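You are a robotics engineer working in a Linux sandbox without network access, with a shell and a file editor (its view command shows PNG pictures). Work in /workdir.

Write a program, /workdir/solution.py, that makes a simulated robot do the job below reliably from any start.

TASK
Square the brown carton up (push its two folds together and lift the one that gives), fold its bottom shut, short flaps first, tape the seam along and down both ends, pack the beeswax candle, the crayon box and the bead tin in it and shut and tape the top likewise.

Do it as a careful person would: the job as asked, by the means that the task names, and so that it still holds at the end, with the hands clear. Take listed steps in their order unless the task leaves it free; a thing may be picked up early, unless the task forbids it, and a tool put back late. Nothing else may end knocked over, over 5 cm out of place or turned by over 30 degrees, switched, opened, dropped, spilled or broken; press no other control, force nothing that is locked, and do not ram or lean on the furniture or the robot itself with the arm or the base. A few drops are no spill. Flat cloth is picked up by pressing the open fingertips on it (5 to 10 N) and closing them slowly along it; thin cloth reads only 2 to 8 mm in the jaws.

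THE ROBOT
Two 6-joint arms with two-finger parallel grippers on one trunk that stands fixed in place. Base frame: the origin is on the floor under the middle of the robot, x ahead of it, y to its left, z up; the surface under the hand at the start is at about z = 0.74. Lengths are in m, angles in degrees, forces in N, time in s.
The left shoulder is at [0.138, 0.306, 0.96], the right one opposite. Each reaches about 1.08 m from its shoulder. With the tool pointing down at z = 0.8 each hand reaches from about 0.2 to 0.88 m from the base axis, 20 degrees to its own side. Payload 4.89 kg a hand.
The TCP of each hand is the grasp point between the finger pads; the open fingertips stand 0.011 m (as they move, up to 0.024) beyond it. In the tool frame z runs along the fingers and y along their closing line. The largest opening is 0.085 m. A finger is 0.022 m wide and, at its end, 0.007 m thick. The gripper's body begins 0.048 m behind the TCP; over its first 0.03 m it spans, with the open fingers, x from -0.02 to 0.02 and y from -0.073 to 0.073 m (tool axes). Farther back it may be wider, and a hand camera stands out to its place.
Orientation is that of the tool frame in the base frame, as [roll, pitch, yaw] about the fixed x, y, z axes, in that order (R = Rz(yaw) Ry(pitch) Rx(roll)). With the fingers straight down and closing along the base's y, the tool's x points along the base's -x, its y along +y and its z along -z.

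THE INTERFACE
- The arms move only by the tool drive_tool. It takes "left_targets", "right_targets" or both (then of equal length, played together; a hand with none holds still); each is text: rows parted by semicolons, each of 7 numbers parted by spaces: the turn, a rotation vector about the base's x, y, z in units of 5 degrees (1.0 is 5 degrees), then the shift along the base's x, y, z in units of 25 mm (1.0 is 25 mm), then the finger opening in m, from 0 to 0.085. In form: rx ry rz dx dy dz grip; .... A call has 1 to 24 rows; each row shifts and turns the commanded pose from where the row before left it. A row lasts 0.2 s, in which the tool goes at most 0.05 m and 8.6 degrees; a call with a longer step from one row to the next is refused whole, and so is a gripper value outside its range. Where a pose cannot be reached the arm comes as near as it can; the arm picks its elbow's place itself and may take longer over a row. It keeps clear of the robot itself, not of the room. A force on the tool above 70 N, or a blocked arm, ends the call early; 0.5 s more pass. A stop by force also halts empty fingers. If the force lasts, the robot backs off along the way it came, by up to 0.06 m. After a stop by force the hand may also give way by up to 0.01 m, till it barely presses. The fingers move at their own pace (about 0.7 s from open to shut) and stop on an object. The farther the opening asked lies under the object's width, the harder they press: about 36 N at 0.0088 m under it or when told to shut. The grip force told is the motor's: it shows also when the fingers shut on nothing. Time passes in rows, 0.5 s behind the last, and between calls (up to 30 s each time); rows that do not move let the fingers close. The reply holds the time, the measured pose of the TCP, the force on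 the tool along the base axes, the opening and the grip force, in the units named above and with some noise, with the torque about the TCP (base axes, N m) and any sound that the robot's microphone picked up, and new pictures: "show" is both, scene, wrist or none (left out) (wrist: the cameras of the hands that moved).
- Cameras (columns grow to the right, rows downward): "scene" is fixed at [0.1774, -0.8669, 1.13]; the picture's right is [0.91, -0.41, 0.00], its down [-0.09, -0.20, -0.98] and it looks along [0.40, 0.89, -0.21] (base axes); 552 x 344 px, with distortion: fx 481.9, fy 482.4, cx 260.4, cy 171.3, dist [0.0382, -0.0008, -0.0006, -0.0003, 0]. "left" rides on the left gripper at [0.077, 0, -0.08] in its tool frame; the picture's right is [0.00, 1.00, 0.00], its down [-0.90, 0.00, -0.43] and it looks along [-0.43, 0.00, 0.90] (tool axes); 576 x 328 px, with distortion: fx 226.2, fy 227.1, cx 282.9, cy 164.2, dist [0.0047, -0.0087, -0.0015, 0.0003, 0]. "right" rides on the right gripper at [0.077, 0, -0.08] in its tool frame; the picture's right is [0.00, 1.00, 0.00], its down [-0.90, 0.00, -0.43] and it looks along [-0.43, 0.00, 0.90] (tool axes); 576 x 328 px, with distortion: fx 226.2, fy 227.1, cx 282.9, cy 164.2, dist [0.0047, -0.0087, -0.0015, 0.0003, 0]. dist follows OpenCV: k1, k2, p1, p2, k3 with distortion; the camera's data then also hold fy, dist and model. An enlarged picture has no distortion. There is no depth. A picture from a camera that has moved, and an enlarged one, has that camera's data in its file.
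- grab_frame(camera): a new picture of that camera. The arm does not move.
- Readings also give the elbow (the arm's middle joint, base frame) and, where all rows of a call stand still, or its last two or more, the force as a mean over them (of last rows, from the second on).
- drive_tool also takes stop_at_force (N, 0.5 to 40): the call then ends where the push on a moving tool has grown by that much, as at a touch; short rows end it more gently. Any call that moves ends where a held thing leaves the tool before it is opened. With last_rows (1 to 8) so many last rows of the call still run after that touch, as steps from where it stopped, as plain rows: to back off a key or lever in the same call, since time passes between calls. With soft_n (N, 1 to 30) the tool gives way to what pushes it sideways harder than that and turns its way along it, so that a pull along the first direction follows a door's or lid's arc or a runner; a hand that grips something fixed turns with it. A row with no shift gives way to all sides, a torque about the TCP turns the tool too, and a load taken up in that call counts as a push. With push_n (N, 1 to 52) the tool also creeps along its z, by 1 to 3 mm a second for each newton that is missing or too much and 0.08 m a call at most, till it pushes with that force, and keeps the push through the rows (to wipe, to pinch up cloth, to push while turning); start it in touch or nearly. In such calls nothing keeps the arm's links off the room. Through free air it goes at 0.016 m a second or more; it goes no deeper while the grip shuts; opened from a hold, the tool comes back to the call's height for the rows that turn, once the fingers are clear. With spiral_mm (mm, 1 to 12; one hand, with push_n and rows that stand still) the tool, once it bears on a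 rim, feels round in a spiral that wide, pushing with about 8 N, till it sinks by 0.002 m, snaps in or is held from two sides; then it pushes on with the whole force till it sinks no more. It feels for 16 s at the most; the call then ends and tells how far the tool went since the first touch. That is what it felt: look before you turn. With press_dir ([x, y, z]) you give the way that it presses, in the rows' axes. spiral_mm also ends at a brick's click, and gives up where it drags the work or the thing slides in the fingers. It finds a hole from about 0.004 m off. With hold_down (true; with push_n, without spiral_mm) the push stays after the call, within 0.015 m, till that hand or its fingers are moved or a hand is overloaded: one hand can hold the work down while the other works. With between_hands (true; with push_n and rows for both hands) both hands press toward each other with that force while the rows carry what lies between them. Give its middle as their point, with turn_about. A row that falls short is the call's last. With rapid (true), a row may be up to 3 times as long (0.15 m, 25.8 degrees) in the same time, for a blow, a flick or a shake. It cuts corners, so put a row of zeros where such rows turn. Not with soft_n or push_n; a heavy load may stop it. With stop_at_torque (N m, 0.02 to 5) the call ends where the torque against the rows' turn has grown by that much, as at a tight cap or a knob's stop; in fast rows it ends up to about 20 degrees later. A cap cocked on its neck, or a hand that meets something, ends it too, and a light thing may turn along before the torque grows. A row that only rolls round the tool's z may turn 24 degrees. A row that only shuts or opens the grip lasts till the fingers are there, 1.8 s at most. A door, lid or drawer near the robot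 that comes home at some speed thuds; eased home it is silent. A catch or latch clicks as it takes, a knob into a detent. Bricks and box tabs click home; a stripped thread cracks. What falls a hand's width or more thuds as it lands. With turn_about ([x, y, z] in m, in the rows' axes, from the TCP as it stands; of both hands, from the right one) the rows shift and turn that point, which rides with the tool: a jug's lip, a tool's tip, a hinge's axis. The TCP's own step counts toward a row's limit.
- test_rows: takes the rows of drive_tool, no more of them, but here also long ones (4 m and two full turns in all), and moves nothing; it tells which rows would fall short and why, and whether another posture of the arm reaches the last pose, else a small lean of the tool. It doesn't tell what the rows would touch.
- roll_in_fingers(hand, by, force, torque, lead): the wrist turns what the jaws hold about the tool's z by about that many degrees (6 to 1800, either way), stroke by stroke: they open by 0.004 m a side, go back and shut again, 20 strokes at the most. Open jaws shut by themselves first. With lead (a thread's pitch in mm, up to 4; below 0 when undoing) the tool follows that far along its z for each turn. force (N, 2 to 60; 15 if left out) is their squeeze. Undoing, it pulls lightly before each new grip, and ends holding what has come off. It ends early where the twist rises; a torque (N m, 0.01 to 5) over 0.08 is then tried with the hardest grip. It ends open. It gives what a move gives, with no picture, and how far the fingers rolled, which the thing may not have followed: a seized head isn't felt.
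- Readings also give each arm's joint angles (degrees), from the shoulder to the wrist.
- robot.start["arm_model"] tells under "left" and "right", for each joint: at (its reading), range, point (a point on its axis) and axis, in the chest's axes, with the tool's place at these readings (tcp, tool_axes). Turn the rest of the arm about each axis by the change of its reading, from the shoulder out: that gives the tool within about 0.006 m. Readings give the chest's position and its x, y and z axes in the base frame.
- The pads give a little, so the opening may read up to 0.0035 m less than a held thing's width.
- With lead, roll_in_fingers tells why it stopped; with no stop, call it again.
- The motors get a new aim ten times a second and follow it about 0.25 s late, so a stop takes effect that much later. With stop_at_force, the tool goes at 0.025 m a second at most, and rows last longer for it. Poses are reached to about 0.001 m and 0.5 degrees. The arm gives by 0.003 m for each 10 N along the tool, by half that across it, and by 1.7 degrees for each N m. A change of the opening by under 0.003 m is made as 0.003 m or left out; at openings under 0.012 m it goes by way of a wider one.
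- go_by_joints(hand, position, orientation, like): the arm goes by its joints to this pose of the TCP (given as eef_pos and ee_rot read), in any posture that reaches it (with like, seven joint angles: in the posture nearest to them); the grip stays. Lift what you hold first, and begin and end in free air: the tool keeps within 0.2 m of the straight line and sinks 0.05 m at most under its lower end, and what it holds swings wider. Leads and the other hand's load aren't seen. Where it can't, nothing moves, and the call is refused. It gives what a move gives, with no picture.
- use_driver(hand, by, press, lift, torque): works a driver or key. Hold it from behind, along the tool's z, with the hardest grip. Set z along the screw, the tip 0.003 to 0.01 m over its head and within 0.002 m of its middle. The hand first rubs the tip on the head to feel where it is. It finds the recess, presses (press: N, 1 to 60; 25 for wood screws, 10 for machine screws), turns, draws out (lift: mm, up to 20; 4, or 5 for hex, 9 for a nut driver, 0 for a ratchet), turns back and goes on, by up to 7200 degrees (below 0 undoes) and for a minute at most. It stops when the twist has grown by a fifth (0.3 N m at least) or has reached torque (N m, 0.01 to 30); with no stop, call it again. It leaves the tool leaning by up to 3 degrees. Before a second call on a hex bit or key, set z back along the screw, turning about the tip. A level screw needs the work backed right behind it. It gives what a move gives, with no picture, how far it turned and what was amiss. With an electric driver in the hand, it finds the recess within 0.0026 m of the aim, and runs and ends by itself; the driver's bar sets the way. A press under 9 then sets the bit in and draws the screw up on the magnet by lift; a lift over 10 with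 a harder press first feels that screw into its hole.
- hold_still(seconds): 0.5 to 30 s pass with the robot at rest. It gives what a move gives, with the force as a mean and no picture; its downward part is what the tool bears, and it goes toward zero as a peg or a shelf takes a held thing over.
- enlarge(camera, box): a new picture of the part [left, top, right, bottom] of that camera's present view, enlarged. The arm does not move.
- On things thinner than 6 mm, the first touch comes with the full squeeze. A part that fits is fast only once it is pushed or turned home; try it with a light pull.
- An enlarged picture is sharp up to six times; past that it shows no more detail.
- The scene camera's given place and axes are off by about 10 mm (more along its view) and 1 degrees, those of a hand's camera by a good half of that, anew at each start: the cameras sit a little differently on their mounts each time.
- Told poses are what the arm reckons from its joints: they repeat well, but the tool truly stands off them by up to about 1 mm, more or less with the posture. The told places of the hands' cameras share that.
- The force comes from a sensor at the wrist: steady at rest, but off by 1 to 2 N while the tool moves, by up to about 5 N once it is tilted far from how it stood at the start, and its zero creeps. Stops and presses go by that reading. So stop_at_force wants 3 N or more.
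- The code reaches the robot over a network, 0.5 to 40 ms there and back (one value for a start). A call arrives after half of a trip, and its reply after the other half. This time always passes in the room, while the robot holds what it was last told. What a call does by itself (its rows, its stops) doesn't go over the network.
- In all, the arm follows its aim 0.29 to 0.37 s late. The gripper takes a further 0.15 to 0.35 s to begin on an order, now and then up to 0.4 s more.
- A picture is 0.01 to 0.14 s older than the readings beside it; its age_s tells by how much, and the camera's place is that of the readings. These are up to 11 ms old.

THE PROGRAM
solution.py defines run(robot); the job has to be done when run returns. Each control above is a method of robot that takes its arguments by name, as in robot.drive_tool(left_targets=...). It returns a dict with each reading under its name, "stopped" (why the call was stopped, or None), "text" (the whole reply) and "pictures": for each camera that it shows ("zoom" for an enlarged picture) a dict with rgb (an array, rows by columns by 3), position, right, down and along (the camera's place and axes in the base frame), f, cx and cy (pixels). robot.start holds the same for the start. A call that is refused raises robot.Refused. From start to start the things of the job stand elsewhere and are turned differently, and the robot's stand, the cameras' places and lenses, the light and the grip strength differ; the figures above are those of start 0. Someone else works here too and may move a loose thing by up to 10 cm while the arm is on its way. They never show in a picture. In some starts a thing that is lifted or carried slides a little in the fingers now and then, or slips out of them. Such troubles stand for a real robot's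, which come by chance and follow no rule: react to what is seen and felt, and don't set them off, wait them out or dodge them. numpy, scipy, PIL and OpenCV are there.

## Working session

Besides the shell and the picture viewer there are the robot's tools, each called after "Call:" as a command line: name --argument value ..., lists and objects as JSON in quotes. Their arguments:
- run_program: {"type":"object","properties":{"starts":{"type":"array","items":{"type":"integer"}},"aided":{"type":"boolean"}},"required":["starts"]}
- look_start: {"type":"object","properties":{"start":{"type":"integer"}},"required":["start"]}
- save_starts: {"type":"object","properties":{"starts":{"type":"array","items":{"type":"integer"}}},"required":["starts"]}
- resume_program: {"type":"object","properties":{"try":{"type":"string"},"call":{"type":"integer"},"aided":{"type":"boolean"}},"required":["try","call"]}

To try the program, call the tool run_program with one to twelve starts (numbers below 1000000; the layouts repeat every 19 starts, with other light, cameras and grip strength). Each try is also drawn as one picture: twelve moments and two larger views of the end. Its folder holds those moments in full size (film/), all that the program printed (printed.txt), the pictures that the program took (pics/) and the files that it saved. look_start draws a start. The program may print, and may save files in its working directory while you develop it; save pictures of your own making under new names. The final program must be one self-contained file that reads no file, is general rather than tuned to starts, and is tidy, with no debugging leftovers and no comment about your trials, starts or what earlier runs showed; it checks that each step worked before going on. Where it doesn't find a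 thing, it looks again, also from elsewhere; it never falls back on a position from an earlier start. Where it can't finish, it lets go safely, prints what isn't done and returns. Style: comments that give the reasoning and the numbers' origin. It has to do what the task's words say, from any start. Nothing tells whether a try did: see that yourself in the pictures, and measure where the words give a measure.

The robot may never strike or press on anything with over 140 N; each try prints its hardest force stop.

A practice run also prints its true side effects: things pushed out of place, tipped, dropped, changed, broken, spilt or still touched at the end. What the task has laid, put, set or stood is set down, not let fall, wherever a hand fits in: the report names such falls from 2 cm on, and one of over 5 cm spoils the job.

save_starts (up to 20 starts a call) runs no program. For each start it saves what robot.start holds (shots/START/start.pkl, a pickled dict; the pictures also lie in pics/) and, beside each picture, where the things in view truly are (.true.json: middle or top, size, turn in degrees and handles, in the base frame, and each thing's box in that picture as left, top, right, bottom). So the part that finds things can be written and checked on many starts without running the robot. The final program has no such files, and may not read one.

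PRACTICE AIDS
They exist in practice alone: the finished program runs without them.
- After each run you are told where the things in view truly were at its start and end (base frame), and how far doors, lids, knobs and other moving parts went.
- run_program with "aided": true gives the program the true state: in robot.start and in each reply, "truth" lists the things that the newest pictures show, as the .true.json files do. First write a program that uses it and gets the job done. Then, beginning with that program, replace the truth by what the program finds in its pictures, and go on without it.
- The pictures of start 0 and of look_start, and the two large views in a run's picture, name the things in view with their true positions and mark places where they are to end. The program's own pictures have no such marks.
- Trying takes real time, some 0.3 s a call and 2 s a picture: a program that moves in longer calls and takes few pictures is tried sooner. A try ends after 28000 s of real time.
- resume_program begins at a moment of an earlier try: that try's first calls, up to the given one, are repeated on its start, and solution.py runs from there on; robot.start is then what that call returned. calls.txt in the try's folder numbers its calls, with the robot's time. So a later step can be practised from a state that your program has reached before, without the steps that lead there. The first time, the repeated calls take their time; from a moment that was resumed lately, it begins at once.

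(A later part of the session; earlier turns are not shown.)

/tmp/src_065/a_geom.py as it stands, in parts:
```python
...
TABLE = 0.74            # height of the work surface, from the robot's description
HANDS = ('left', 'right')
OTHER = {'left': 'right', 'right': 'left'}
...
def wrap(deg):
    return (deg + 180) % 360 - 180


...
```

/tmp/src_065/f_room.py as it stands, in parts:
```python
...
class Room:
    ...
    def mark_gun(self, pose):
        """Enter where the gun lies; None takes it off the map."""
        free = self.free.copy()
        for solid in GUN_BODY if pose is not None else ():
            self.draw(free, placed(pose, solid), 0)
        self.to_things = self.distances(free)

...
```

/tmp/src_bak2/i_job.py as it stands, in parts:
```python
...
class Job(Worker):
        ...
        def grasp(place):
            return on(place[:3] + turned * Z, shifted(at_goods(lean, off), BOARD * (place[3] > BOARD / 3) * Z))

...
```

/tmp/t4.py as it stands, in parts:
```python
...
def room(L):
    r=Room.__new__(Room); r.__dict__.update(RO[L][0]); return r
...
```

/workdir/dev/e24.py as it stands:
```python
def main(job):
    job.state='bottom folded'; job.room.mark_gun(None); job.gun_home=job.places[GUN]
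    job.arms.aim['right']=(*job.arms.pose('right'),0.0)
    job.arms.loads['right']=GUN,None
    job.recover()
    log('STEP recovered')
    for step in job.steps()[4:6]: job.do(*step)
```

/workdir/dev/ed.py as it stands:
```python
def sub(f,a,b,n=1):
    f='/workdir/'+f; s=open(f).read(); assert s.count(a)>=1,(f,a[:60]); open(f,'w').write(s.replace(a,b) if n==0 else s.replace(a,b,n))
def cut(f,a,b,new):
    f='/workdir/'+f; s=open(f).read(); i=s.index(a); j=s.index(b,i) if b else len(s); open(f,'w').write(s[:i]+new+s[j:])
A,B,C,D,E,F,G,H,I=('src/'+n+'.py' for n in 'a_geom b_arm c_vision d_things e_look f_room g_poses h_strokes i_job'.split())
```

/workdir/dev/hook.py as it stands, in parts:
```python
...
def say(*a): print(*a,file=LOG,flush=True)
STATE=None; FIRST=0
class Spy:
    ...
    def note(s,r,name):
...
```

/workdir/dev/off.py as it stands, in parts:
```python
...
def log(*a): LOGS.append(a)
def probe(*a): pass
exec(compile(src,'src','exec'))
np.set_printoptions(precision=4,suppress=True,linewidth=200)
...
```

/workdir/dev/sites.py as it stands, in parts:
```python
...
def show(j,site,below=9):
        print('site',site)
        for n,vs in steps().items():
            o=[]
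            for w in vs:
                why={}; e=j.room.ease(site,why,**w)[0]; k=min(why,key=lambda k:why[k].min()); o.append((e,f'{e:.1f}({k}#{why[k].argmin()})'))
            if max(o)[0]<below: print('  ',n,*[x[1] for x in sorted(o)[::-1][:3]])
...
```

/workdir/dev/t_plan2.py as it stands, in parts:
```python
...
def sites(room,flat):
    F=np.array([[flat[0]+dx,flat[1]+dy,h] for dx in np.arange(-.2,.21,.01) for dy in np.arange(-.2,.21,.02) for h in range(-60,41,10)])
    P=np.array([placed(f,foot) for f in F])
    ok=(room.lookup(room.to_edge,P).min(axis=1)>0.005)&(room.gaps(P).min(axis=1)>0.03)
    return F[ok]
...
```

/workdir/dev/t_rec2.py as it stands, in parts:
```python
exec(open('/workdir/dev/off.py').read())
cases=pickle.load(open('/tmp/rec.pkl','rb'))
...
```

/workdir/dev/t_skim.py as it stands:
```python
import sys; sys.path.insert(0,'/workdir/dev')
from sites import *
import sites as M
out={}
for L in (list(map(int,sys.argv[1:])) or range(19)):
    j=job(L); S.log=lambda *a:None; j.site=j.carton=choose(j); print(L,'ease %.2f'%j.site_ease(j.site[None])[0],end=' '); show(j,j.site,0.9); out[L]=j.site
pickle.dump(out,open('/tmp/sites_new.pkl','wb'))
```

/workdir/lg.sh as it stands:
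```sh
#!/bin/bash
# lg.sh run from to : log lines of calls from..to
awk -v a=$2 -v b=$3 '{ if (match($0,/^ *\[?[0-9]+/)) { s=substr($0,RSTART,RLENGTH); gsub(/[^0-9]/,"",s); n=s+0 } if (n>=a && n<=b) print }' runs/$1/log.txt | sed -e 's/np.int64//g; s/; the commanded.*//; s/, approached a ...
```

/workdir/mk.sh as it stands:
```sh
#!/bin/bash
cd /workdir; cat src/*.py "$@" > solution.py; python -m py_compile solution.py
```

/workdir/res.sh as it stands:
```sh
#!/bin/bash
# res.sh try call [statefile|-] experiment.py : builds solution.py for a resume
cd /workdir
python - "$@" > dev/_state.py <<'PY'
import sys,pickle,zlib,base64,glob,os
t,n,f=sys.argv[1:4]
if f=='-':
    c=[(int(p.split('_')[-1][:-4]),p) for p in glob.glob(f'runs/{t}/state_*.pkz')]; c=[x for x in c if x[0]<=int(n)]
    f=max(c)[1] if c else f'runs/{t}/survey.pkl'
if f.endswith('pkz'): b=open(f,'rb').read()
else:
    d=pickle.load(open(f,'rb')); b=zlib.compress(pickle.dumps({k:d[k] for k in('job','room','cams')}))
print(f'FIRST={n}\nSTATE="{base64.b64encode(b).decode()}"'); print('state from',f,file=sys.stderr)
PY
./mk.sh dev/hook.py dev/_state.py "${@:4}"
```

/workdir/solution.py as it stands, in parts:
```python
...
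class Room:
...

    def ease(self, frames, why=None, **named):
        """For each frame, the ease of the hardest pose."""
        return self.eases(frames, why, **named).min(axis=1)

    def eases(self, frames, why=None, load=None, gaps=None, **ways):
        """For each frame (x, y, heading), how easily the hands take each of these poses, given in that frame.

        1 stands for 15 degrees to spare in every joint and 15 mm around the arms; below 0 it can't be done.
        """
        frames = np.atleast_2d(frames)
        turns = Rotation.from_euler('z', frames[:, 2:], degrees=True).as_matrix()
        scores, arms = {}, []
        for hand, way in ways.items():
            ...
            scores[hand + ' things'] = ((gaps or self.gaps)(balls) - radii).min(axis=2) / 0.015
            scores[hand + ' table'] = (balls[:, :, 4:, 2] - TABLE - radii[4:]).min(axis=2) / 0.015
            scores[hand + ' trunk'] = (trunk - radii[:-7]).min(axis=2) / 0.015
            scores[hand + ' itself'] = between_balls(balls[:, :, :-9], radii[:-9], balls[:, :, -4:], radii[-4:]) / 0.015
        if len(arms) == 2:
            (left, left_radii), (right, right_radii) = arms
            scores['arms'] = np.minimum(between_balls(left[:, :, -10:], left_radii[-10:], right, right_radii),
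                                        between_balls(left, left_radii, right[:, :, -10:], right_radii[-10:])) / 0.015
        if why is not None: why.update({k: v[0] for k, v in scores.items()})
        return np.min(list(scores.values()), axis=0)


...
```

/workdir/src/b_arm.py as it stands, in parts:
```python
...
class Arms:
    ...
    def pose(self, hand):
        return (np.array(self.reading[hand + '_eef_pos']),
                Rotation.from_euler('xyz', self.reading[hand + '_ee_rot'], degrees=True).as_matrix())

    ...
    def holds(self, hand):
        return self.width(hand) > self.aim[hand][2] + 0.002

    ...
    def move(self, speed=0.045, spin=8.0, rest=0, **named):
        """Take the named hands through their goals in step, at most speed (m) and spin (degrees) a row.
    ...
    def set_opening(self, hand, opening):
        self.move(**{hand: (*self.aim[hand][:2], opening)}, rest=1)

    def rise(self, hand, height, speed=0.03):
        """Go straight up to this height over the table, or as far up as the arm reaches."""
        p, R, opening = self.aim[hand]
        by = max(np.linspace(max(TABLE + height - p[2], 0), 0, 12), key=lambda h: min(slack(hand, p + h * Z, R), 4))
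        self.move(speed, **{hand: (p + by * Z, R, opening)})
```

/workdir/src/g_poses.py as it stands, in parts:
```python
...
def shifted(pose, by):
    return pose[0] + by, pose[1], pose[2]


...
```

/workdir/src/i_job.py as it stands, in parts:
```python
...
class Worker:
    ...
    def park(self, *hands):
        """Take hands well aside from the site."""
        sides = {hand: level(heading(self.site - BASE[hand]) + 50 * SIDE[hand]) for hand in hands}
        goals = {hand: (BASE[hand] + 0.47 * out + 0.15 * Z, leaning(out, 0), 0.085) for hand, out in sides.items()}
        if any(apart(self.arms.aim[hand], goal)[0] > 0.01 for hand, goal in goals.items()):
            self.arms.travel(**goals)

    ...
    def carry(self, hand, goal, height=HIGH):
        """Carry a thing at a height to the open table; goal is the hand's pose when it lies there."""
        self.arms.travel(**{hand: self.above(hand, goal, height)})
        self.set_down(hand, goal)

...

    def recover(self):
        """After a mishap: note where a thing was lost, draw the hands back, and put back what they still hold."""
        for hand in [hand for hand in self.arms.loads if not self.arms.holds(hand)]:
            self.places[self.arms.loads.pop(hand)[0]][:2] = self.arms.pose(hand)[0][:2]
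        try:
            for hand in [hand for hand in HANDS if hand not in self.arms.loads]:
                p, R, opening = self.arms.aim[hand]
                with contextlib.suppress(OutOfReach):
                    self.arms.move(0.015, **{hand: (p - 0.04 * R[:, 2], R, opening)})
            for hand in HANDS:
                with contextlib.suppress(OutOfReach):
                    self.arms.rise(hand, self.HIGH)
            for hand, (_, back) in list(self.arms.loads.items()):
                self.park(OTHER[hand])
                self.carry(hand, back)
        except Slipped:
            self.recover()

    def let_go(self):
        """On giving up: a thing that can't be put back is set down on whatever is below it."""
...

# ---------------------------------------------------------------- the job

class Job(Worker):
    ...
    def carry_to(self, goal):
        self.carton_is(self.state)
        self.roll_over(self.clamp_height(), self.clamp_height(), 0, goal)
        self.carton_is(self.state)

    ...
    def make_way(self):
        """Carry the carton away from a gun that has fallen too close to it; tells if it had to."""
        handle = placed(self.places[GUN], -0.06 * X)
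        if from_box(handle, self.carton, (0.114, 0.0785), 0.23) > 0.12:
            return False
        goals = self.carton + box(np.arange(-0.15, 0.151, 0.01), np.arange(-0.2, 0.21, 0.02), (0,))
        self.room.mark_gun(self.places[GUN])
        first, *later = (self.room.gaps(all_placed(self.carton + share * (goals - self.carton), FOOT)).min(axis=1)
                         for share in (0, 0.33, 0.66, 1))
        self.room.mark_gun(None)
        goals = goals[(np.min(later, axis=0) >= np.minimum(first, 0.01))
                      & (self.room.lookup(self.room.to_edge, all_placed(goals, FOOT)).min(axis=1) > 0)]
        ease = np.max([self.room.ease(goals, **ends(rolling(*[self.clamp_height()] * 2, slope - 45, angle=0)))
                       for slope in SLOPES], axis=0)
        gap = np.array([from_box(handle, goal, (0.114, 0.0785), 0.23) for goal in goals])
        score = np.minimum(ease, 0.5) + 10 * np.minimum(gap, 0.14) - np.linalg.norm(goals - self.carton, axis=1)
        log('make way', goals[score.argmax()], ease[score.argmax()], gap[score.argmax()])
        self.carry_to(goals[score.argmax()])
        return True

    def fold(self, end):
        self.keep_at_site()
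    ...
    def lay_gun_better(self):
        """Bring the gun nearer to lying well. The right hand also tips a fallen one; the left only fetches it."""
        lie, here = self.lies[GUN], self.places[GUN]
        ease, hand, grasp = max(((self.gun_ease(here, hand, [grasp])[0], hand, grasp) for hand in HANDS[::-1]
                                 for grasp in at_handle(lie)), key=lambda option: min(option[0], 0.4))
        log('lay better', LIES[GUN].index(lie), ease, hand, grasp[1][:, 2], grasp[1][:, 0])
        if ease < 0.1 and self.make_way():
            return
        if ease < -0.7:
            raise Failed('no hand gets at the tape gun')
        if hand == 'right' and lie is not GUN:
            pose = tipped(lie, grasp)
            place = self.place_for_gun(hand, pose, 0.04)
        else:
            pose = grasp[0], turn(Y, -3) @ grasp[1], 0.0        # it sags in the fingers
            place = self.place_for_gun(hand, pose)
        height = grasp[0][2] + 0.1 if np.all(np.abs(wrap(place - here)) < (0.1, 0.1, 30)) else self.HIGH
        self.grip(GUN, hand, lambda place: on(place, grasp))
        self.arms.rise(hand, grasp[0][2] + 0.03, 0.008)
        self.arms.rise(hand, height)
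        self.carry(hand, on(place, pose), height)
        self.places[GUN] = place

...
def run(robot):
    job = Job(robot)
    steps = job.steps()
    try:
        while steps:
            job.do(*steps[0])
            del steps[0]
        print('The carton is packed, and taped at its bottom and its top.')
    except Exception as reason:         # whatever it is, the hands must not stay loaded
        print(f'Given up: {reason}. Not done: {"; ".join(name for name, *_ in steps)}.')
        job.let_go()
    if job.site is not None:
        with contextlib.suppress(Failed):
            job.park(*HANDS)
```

```bash
cd /workdir; cat > /tmp/e1.py <<'E'
import sys; sys.path.insert(0,'/workdir/dev')
from ed import *
sub(I,"height = grasp[0][2] + 0.1 if np.all(np.abs(wrap(place - here)) < (0.1, 0.1, 30)) else self.HIGH",
      "height = grasp[0][2] + (0.1 if np.all(np.abs(wrap(place - here)) < (0.1, 0.1, 30)) else 0.27)     # or over the carton")
cut(I,'    def recover(self):','# ---------------------------------------------------------------- the job','''    def forget_load(self, hand):
        """Note where a thing has left a hand, to seek it there."""
        self.places[self.arms.loads.pop(hand)[0]][:2] = self.arms.pose(hand)[0][:2]

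    def recover(self):
        """After a mishap: draw the hands back, and put back what they still hold.

        A thing that can't be put back is set down on whatever is below it.
        """
        arms = self.arms
        try:
            for hand in [hand for hand in arms.loads if not arms.holds(hand)]:
                self.forget_load(hand)
            for hand in [hand for hand in HANDS if hand not in arms.loads]:
                with contextlib.suppress(OutOfReach):
                    arms.move(0.015, **{hand: shifted(arms.aim[hand], -0.04 * arms.aim[hand][1][:, 2])})
            for hand in HANDS:
                with contextlib.suppress(OutOfReach):
                    arms.rise(hand, self.HIGH)
            for hand, (_, back) in list(arms.loads.items()):
                self.park(OTHER[hand])
                self.carry(hand, back)
        except Slipped:
            self.recover()
        except Failed:
            for hand in list(arms.loads):
                self.forget_load(hand)
                with contextlib.suppress(Failed):
                    arms.move(0.005, stop_at_force=6, **{hand: shifted(arms.aim[hand], (TABLE + 0.026 - arms.aim[hand][0][2]) * Z)})
                with contextlib.suppress(Failed):
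                    arms.set_opening(hand, 0.085)
                    arms.rise(hand, self.HIGH)


''')
sub(I,"        job.let_go()\n","        job.recover()\n")
sub(I,'''        self.room.mark_gun(None)
        goals = goals[(np.min''','''        goals = goals[(np.min''')
sub(I,'''        self.carry_to(goals[score.argmax()])
        return True
''','''        self.carry_to(goals[score.argmax()])
        self.room.mark_gun(None)
        return True
''')
E
python /tmp/e1.py; ./res.sh 055_start38 61 - dev/e38.py; cat dev/e38.py
```

```text
BEGIN='tape the bottom'; END='turn it on its end'state from runs/055_start38/state_61.pkz
```

Call:
resume_program --try "055_start38" --call 61 --aided true

```text
start 38: the program ran to its end; ended at 277 s after 88 calls; force stops 0; side effects: none; picture: runs/066_start38/film.png
truly, at the start (base frame, m): beeswax candle middle [0.693, 0.388, 0.765], turned -3.0 degrees; brown carton inside top [0.636, 0.169, 0.818], turned -95.0 degrees; crayon box middle [0.697, 0.475, 0.763], turned -3.0 degrees; bead tin middle [0.701, 0.563, 0.763], turned -3.0 degrees; brown carton back bottom flap middle [0.58, 0.024, 0.751], turned to 0.0 degrees (shut 90.0, open 0.0); brown carton right bottom flap middle [0.581, -0.012, 0.744], turned to -0.0 degrees (shut 90.0, open 0.0); brown carton back wall middle [0.668, 0.016, 0.751], turned to 178.0 degrees (shut 90.0, open 0.0); brown carton right wall middle [0.666, -0.019, 0.744], turned to 2.0 degrees (shut 90.0, open 0.0); brown carton right top flap middle [0.75, -0.026, 0.744], turned to -0.0 degrees (shut 90.0, open 0.0); brown carton back top flap middle [0.757, 0.009, 0.751], turned to 0.0 degrees (shut 90.0, open 0.0); blue tape gun middle [0.707, -0.202,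 0.769], turned -1.0 degrees; brown carton front bottom flap middle [0.592, 0.173, 0.742], turned to 0.0 degrees (shut 90.0, open 0.0); red project board middle [0.697, 0.475, 0.744], turned -3.0 degrees; brown carton left bottom flap middle [0.599, 0.208, 0.748], turned to 0.0 degrees (shut 90.0, open 0.0); brown carton left wall middle [0.684, 0.201, 0.748], turned to 2.0 degrees (shut 90.0, open 0.0); brown carton front top flap middle [0.769, 0.158, 0.742], turned to 0.0 degrees (shut 90.0, open 0.0)
truly, at the end (base frame, m): brown carton middle [0.635, 0.17, 0.866], turned -173.0 degrees; beeswax candle middle [0.693, 0.388, 0.765], turned -3.0 degrees; brown carton inside top [0.644, 0.094, 0.911], turned -173.0 degrees; crayon box middle [0.697, 0.475, 0.763], turned -3.0 degrees; bead tin middle [0.701, 0.563, 0.763], turned -3.0 degrees; red project board middle [0.697, 0.475, 0.744], turned -3.0 degrees
truly, parts that move: brown carton back bottom flap turns from 90 (shut) to 0 (open) degrees: 0 at the start, 0 to 90 on the way, 89.7 at the end; brown carton right bottom flap turns from 90 (shut) to 0 (open) degrees: -0 at the start, -0 to 89.8 on the way, 89.8 at the end; brown carton back wall turns from 90 (shut) to 0 (open) degrees: 178 at the start, 92.3 to 178 on the way, 92.6 at the end; brown carton right wall turns from 90 (shut) to 0 (open) degrees: 2 at the start, 2 to 87.7 on the way, 87.4 at the end; brown carton right top flap turns from 90 (shut) to 0 (open) degrees: -0 at the start, -0 to -0 on the way, 0 at the end; brown carton back top flap turns from 90 (shut) to 0 (open) degrees: 0 at the start, 0 to 1.6 on the way, 0.7 at the end; brown carton front bottom flap turns from 90 (shut) to 0 (open) degrees: 0 at the start, 0 to 90.1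 on the way, 90.1 at the end; brown carton left bottom flap turns from 90 (shut) to 0 (open) degrees: 0 at the start, 0 to 89.8 on the way, 89.8 at the end
DONE
```

```bash
cd /workdir; ./lg.sh 065_start76 198 216 170 | grep -v recognise; ./lg.sh 065_start108 303 309 170 | grep -v recognise;  grep -h "gripped beeswax" runs/06[15]*/log.txt | awk '{print $NF}' | sort | tr '\n' ' '; echo; grep -h "gripped bead" runs/06[15]*/log.txt | awk '{print $NF}' | sort | tr '\n' ' '; echo; grep -h "gripped cray" runs/06[15]*/log.txt | awk '{print $NF}' | sort | tr '\n' ' '
```

```text
[199 t=357] measure beeswax candle [0.6948, 0.3892, 6.3517, 0.0082] [-0.0014, -0.0005, 1.2868, 0.0019] 1.0
[199 t=357] measure beeswax candle [0.6948, 0.3895, 6.5757, 0.0078] [-0.0014, -0.0002, 1.5108, 0.0016] 1.0
[202 t=363] gripped beeswax candle 0.0444
[203 t=364] MISHAP pack the beeswax candle the fingers have missed the beeswax candle
[210 t=374] carton top open [0.6395, 0.1032, -0.7982, -2.5809, 1.6907, -0.3893, 0.0445, 2.2106] 0.8218
      true: backB=90 backT=1 backW=92 frontB=90 frontT=1 leftB=90 leftT=0 leftW=88 rightB=90 rightT=0 rightW=88 c=[0.636, 0.179, 0.792] yaw=-1.0 tilt=90
[210 t=374] keep 1.2755 1.3174
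[213 t=380] measure beeswax candle [0.7001, 0.4214, 4.9908, 0.0063] [0.0053, 0.0019, 4.9908, -0.0015] 1.0
[213 t=380] measure beeswax candle [0.6988, 0.422, 134.662, 0.0075] [0.0039, 0.0025, 4.662, -0.0003] 0.75
[213 t=380] grasp beeswax candle [[1.2052, 'left', 20, (-100)], [-3.3082, 'right', 20, (50)]]
[213 t=380] grasp beeswax candle [[1.2052, 'left', 20, (-100)], [-3.3082, 'right', 20, (50)]]
[216 t=384] measure beeswax candle [0.6976, 0.4195, 4.9063, 0.0075] [-0.0026, -0.0019, -0.0844, 0.0012] 0.7671
[216 t=384] measure beeswax candle [0.6978, 0.421, -1.2964, 0.0091] [-0.0023, -0.0004, -6.2872, 0.0028] 0.8701
[304 t=554] measure beeswax candle [0.8994, 0.0688, -15.7574, -0.0035] [-0.0019, 0.0003, -1.2089, -0.0002] 0.9899
[304 t=554] measure beeswax candle [0.8984, 0.0693, -19.6224, -0.0017] [-0.003, 0.0008, -5.0739, 0.0016] 0.995
[307 t=561] gripped beeswax candle 0.0439
[308 t=563] MISHAP pack the beeswax candle the fingers have missed the beeswax candle
0.0439 0.0444 0.0491 0.0491 0.0492 0.0492 0.0492 0.0493 0.0493 0.0495 0.0496 0.0497 0.0497 
0.0526 0.0528 0.0528 0.0528 0.0529 0.0529 0.0531 0.0531 0.0532 0.0532 0.0532 0.0533 0.0533 
0.0491 0.0495 0.0495 0.0495 0.0495 0.0496 0.0496 0.0496 0.0497 0.0497 0.0497 
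```

```bash
cd /workdir; cat > /tmp/e1.py <<'E'
import sys; sys.path.insert(0,'/workdir/dev')
from ed import *
sub(F,"def ease(self, frames, why=None, **named):","def ease(self, frames, **named):")
sub(F,"self.eases(frames, why, **named)","self.eases(frames, **named)")
sub(F,"def eases(self, frames, why=None, load=None","def eases(self, frames, load=None")
sub(F,"        if why is not None: why.update({k: v[0] for k, v in scores.items()})\n","        note(scores)\n")
sub('dev/hook.py',"STATE=None; FIRST=0","STATE=None; FIRST=0; WHY={}\ndef note(scores): WHY.clear(); WHY.update({k:v[0] for k,v in scores.items() if len(v)})")
sub('dev/off.py',"def probe(*a): pass","def probe(*a): pass\nnote=probe")
sub('dev/sites.py',"why={}; e=j.room.ease(site,why,**w)[0]","why=WHY; e=j.room.ease(site,**w)[0]")
E
python /tmp/e1.py; cat > final.sh <<'E'
#!/bin/bash
# the final program: src without its log/probe/note lines
cd /workdir; cat src/*.py | grep -vE '^\s*(log|probe|note)\(' > solution.py; python -m py_compile solution.py; grep -nE '\b(log|probe|note)\(' solution.py | grep -v np.log
E
chmod +x final.sh; ./final.sh; wc solution.py; ./mk.sh dev/hook.py; python dev/t_skim.py 8 13 12
```

```text
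 1883 12757 99751 solution.py
8 ease 0.31 site [ 0.6621 -0.329   0.    ]
   tape bottom 0 0.4(arms#3) 0.2(arms#3) -4.2(arms#4)
   tape top 1 0.3(right reach#0) 0.3(right reach#0) -2.9(right itself#0)
   crease bottom 0.6(arms#0) 0.6(arms#0) -1.7(arms#0)
13 ease 1.27 site [ 0.7391 -0.1093 -4.    ]
12 ease 0.81 site [  0.593    0.0627 -12.    ]
   tape bottom 1 0.8(right reach#2) 0.8(right reach#2) -1.8(right trunk#0)
   tape top 1 0.8(right reach#2) 0.8(right reach#2) -1.8(right trunk#0)
```

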